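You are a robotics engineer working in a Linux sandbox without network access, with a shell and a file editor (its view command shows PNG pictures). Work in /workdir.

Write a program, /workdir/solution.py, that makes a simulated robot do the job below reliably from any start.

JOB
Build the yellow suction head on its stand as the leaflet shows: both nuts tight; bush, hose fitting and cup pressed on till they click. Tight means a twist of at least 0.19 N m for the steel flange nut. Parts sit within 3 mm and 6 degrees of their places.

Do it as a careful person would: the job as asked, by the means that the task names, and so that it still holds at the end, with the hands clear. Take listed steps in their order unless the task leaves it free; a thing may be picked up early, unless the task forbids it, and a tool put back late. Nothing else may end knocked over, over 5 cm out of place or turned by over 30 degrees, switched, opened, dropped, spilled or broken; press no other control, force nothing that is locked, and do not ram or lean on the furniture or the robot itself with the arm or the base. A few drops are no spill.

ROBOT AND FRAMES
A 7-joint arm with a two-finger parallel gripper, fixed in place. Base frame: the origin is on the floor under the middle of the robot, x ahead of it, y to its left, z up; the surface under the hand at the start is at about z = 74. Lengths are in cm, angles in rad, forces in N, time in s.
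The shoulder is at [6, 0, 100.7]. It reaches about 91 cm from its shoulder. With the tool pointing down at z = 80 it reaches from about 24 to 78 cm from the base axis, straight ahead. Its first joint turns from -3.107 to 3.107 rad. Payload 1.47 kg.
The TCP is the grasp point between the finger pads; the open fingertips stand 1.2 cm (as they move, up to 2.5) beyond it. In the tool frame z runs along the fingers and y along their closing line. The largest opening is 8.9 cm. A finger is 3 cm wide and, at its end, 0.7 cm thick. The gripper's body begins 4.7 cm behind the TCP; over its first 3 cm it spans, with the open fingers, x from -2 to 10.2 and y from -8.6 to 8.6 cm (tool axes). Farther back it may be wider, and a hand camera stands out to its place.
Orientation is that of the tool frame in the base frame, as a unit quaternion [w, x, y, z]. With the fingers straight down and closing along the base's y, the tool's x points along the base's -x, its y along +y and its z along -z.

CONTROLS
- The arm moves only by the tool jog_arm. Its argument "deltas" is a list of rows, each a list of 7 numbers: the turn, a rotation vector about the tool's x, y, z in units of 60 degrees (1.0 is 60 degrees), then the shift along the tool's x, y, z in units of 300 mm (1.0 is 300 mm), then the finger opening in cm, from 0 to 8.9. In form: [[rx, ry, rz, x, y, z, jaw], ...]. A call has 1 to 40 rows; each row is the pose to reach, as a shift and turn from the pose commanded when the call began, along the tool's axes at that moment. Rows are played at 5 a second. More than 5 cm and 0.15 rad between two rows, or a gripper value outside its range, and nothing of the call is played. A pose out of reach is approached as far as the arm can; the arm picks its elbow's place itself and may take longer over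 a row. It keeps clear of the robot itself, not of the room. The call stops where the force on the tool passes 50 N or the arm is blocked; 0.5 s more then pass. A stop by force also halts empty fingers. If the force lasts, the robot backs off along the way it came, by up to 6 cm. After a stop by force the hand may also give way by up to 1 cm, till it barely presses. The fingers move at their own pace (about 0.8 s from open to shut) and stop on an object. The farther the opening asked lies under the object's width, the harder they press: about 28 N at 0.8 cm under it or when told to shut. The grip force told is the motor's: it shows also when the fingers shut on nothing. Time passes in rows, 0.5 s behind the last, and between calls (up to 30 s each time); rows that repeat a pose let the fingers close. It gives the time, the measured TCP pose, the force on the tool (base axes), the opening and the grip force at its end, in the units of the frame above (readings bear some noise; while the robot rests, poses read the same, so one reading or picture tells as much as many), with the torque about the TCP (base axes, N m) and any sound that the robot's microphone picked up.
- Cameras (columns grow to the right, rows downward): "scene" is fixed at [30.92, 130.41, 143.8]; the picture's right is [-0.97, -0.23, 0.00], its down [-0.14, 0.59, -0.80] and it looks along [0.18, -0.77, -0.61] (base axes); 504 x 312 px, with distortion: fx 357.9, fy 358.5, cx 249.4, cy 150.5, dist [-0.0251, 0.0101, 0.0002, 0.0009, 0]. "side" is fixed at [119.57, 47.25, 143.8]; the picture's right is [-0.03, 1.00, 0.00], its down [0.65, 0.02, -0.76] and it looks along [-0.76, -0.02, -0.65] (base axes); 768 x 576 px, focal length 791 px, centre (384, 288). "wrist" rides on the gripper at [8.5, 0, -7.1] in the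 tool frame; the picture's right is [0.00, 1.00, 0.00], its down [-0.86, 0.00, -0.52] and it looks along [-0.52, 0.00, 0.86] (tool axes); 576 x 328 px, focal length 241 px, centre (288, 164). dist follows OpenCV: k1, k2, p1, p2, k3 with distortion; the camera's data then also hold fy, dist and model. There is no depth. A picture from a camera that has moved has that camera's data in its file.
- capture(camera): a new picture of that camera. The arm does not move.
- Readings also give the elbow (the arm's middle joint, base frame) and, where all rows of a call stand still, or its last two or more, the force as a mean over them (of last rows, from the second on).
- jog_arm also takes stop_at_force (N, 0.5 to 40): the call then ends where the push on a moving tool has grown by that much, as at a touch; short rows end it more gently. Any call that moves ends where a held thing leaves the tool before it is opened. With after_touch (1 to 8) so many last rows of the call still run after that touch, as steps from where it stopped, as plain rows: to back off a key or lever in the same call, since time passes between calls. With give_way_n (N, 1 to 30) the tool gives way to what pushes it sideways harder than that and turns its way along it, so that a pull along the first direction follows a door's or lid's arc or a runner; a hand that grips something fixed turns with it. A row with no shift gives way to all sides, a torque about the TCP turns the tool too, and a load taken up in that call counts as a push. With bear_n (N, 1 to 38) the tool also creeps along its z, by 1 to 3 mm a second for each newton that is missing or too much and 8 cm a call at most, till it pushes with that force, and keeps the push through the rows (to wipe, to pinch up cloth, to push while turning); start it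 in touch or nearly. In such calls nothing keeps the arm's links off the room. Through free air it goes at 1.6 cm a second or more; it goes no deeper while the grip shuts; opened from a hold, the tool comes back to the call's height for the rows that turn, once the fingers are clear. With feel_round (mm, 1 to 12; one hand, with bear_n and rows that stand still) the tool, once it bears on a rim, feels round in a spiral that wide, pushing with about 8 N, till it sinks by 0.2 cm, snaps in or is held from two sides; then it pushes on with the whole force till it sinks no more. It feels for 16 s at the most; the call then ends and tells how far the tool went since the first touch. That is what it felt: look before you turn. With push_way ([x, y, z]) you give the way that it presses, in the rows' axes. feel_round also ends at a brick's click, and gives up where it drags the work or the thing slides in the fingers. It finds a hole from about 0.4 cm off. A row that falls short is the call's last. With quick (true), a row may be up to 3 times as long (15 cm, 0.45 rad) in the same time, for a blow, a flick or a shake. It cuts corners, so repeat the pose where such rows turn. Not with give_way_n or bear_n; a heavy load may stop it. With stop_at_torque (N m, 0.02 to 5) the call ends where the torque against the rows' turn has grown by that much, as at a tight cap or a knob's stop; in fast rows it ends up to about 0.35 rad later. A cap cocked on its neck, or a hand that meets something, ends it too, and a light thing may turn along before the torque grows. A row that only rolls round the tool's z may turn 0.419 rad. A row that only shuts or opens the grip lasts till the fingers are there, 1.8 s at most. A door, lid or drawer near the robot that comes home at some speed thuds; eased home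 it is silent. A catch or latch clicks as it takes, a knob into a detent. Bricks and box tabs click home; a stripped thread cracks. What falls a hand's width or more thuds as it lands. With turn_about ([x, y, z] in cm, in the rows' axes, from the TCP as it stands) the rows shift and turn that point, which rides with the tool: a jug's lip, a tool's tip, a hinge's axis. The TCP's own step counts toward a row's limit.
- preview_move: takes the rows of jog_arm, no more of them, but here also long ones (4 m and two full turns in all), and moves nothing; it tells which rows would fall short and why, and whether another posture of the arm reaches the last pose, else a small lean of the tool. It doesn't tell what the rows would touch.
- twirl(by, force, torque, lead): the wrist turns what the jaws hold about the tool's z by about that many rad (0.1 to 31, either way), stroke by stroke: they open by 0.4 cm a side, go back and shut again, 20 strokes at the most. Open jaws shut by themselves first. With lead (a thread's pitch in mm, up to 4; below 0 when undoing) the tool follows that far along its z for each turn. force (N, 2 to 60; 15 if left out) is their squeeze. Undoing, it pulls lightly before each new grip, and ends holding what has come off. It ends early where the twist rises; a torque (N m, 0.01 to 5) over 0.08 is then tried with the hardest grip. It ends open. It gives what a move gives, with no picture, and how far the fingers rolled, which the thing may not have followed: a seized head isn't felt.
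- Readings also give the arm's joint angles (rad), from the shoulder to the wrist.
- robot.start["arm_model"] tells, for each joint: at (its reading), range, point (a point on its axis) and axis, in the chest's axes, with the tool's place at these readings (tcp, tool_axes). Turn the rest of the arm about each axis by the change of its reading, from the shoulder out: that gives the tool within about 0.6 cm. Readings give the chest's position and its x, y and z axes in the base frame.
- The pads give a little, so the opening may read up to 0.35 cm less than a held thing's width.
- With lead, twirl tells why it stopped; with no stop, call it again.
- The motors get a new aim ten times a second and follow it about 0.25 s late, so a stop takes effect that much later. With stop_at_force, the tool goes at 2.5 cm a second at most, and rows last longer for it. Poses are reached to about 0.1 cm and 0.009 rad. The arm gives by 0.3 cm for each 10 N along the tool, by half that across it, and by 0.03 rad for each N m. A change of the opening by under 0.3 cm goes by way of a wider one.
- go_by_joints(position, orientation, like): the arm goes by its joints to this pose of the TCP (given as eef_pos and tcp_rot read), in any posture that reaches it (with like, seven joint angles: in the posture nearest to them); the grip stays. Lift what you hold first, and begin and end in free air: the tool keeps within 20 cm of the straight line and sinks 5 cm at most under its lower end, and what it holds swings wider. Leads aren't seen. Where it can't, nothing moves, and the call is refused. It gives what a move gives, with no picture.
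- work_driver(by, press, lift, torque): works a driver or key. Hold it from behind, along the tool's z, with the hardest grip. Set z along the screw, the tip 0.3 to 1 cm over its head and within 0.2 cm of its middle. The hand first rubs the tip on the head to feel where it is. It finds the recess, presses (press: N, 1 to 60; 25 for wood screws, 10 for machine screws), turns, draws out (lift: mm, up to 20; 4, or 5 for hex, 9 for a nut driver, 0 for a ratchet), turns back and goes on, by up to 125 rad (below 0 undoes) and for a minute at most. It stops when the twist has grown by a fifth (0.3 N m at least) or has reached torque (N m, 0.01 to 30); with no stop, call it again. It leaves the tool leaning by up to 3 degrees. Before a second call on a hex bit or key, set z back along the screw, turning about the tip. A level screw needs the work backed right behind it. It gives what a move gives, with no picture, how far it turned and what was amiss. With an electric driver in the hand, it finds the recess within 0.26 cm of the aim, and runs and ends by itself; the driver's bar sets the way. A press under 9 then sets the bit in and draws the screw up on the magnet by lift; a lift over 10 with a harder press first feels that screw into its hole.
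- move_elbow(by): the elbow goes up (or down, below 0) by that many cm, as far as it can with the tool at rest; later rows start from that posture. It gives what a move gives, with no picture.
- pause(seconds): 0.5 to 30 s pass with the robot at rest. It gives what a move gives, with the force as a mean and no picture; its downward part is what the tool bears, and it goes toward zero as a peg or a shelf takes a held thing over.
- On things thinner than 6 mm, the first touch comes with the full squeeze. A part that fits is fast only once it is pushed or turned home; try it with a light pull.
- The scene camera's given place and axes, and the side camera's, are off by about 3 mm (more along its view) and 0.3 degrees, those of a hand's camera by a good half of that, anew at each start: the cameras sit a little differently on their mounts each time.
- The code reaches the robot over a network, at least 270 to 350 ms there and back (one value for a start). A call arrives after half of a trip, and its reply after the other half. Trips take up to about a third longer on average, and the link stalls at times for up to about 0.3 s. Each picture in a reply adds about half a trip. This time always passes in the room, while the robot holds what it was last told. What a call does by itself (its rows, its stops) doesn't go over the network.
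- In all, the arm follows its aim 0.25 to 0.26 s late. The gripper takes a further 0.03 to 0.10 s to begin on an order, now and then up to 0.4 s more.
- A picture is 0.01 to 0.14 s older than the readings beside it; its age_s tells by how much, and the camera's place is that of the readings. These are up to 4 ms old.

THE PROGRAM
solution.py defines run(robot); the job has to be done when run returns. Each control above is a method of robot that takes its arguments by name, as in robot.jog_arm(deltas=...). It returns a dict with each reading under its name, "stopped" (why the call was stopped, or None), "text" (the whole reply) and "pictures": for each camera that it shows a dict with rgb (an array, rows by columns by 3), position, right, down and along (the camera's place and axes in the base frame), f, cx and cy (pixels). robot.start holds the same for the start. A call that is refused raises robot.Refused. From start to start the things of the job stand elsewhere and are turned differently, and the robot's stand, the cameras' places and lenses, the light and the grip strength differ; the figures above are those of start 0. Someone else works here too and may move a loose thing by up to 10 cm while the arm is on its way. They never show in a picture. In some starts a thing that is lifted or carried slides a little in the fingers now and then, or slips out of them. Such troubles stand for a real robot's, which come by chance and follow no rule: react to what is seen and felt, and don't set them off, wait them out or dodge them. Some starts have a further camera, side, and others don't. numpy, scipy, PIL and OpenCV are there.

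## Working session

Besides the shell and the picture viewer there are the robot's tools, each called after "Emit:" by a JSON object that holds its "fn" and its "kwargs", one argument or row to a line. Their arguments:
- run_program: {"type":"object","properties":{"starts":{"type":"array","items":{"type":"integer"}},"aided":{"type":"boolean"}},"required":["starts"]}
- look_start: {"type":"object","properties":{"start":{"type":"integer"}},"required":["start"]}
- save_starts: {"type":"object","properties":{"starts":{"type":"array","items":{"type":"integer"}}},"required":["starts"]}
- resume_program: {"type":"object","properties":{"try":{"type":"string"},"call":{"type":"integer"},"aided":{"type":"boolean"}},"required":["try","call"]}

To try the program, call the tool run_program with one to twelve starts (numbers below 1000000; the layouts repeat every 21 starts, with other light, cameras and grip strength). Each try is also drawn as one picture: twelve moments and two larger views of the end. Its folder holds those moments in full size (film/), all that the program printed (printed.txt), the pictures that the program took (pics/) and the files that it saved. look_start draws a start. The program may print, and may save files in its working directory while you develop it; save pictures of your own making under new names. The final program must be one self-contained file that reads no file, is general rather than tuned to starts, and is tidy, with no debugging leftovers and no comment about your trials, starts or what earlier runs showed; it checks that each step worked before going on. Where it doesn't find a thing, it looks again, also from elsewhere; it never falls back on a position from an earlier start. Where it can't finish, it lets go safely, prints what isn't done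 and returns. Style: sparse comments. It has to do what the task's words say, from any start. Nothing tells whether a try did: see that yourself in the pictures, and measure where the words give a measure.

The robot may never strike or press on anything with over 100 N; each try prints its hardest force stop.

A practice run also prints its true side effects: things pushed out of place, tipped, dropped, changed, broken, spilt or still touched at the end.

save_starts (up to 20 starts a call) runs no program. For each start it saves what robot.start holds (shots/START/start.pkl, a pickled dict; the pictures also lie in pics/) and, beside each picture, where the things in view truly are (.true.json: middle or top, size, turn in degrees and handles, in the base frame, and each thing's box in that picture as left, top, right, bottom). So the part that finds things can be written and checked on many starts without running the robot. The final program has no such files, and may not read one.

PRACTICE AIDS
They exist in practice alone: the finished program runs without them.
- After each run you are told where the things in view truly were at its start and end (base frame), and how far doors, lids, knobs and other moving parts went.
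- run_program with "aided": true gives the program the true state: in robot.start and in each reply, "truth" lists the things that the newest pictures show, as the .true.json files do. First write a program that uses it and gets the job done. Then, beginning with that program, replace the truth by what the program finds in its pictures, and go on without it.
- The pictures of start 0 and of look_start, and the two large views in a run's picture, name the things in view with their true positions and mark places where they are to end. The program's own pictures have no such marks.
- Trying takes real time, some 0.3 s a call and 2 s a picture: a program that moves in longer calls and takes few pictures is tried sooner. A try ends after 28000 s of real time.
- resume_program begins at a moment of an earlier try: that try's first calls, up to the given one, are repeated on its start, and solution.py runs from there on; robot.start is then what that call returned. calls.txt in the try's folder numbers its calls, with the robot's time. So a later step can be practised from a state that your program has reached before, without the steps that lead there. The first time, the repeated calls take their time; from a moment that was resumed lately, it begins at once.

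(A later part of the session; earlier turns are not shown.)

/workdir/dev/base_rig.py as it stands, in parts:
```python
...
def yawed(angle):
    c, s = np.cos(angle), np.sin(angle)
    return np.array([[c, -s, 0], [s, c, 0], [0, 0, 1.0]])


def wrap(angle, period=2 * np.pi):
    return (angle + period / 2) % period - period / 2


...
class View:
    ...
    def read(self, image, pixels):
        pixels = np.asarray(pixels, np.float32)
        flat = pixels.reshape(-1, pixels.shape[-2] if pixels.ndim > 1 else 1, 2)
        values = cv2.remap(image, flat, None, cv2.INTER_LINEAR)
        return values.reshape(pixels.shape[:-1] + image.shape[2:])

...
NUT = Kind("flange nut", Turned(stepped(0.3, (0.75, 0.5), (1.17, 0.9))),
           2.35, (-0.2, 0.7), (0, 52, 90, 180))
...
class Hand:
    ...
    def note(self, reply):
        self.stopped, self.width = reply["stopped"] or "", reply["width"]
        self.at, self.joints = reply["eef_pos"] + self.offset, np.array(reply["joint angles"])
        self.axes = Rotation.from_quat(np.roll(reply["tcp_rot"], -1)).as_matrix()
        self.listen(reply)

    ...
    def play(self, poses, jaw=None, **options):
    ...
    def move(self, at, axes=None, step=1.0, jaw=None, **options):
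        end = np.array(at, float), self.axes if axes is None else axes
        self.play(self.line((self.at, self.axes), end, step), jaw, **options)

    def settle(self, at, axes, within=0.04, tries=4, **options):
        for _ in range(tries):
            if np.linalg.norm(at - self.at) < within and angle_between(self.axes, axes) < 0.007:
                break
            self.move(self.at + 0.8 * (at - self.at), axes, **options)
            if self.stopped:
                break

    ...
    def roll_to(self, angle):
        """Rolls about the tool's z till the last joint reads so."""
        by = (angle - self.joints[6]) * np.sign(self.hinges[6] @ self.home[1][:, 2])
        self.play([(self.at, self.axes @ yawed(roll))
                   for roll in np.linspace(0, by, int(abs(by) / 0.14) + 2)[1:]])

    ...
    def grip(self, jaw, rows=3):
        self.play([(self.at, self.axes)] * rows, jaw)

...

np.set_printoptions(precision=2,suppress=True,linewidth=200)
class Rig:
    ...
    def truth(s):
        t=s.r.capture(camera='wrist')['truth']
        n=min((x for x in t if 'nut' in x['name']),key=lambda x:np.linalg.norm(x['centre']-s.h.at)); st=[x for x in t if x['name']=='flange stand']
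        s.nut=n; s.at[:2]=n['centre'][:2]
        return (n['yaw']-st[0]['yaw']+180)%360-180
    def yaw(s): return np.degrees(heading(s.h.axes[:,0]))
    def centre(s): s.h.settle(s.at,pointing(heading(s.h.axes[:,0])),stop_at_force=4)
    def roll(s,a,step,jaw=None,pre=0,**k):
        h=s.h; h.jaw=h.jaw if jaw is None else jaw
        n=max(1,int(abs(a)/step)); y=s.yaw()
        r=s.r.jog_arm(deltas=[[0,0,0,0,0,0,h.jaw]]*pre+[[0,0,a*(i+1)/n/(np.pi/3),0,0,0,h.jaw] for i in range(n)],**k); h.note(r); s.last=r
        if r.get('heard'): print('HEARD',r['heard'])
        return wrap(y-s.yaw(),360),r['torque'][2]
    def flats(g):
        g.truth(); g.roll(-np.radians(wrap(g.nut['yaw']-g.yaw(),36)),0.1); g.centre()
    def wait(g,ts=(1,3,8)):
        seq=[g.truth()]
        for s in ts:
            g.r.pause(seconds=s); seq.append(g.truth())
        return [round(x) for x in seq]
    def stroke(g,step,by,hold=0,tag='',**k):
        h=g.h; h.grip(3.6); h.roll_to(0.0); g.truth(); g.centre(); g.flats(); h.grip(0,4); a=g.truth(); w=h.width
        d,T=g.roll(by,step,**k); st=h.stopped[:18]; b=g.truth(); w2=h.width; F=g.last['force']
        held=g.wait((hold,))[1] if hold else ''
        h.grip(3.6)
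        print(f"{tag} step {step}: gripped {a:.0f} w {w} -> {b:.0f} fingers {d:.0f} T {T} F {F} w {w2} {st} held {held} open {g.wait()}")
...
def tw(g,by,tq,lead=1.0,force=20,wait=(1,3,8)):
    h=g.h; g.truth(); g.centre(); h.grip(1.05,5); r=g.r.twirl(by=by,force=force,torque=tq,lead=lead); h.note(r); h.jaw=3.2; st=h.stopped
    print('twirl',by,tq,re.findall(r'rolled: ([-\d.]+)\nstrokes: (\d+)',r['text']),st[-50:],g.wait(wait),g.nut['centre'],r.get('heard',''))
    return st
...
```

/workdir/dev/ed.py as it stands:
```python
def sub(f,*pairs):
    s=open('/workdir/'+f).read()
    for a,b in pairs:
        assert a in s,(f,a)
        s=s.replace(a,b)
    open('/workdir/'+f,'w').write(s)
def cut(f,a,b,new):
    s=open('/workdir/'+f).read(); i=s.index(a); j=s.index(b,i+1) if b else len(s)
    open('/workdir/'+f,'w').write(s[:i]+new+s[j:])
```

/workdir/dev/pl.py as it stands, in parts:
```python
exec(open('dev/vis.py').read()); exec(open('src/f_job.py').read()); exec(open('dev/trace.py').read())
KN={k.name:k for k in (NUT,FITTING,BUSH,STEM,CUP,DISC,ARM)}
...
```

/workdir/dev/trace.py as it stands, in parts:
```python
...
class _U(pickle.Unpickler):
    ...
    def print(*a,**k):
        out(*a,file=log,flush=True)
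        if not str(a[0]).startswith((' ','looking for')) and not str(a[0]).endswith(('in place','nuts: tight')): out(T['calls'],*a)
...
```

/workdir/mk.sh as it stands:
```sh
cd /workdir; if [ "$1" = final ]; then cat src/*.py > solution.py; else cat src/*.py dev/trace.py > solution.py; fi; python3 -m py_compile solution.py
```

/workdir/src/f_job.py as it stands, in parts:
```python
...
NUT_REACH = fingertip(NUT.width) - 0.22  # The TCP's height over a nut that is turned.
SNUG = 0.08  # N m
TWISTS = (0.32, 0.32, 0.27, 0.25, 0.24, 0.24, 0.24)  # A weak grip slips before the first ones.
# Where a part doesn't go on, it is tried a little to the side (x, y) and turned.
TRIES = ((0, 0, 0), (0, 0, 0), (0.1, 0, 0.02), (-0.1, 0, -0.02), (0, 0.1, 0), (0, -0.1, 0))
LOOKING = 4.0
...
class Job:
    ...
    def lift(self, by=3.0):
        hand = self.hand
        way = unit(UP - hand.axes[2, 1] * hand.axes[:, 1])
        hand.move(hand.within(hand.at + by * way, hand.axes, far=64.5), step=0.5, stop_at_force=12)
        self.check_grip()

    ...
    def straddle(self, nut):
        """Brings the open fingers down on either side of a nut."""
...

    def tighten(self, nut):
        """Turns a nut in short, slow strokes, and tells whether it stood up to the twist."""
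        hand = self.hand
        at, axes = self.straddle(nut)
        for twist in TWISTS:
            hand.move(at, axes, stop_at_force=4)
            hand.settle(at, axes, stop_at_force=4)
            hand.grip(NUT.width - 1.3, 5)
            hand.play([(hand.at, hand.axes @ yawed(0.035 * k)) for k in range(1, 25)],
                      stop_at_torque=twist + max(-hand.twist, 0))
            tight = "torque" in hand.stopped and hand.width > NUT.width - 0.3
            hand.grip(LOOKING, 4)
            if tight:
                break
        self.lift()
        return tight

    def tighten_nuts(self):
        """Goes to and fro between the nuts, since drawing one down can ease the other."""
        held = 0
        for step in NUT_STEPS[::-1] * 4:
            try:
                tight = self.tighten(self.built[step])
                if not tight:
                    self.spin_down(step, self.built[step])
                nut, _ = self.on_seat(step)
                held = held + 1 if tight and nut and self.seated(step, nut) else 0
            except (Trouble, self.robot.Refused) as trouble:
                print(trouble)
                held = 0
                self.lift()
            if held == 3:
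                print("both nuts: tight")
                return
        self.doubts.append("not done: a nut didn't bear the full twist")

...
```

Emit:
{"fn": "resume_program", "kwargs": {
  "try": "055_start302",
  "call": 402,
  "aided": true
}}

```text
start 302: the program crashed; ended at 1537 s after 134 calls; force stops 0; side effects: none; picture: runs/056_start302/film.png
truly, at the start (base frame, cm): flange disc middle [43.3, 32.0, 75.2], turned 131.0 degrees; suction arm middle [21.8, 57.6, 76.1], turned 45.0 degrees; cup stem middle [34.3, 59.1, 76.9], turned 134.0 degrees; steel flange nut middle [38.8, 56.4, 75.0], turned -71.0 degrees; steel flange nut middle [53.8, 45.1, 74.7], turned 86.0 degrees; guide bush middle [27.4, 44.8, 75.8], turned 56.0 degrees; hose fitting middle [53.7, 34.9, 76.2], turned 122.0 degrees; suction cup middle [49.2, 50.6, 75.1], turned 18.0 degrees; riser block middle [50.3, 21.7, 75.4], turned -43.0 degrees; jig plate middle [65.3, 15.7, 77.1], turned -45.0 degrees; card jig board middle [65.0, 14.9, 75.1], turned -45.0 degrees; brass clamp nut middle [70.6, 0.6, 75.5], turned -45.0 degrees; end stop middle [74.6, 4.6, 75.8], turned -50.0 degrees
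truly, at the end (base frame, cm): flange disc middle [32.8, 50.5, 80.2], turned 134.0 degrees; suction arm middle [36.0, 47.1, 81.1], turned -46.0 degrees; cup stem middle [36.1, 56.6, 75.6], turned 131.0 degrees; steel flange nut middle [38.8, 56.4, 75.0], turned -71.0 degrees; steel flange nut middle [30.9, 48.8, 82.3], turned 42.0 degrees; guide bush middle [27.8, 44.5, 75.8], turned 56.0 degrees; hose fitting middle [54.0, 34.4, 76.2], turned 121.0 degrees; suction cup middle [49.2, 50.6, 75.1], turned 18.0 degrees; flange stand middle [35.8, 47.3, 78.7], turned -46.0 degrees; suction head board middle [35.0, 44.9, 75.5], turned -45.0 degrees; grey spacer middle [56.8, 54.5, 74.8], turned -45.0 degrees; metal card middle [62.0, 53.8, 74.3], turned -45.0 degrees; grey spacer middle [61.0, 58.7, 74.8], turned -45.0 degrees; metal card middle [62.1, 53.8, 74.2], turned -45.0 degrees; metal card middle [62.1, 53.7, 74.0], turned -45.0 degrees; riser block middle [50.3, 21.7, 75.4], turned -43.0 degrees
    flange disc [32.8, 50.5, 80.2] [6.8, 6.8, 0.8] 134.0 0 [79.8, 80.6]
    suction arm [35.9, 47.0, 81.1] [16.8, 7.4, 1.0] -46.0 0 [80.6, 81.6]
    steel flange nut [30.9, 48.7, 82.3] [2.4, 2.3, 1.4] 76.0 0 [81.6, 83.0]
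    flange stand [35.8, 47.2, 78.7] [19.0, 9.6, 7.8] -46.0 0 [74.8, 82.6]
 step 0.035: gripped 122 w 2.27 -> 121 fingers 48 T 0.17 F [-1.2, -1.3, -0.4] w 2.34  held  open [121, 121, 121, 121]
 step 0.035: gripped 121 w 2.28 -> 121 fingers 48 T 0.15 F [-0.1, 2.7, -0.3] w 2.35  held  open [121, 121, 121, 121]
 step 0.035: gripped 121 w 2.27 -> 120 fingers 47 T 0.14 F [0.2, -1.2, 0.1] w 2.34  held  open [120, 120, 120, 120]
bear step 0.035: gripped 120 w 2.28 -> 85 fingers 48 T 0.29 F [-0.5, -6.0, 16.6] w 2.36  held  open [85, 85, 85, 85]
 step 0.035: gripped 88 w 2.27 -> 88 fingers 48 T 0.16 F [1.0, 3.0, 0.4] w 2.42  held  open [88, 88, 88, 88]
Traceback (most recent call last):
  File "solution.py", line 1054, in run
    goto(g,np.array(ns[1]),yaw=np.radians(45)); g.stroke(0.035,0.5)
                    ~~^^^
IndexError: list index out of range
```

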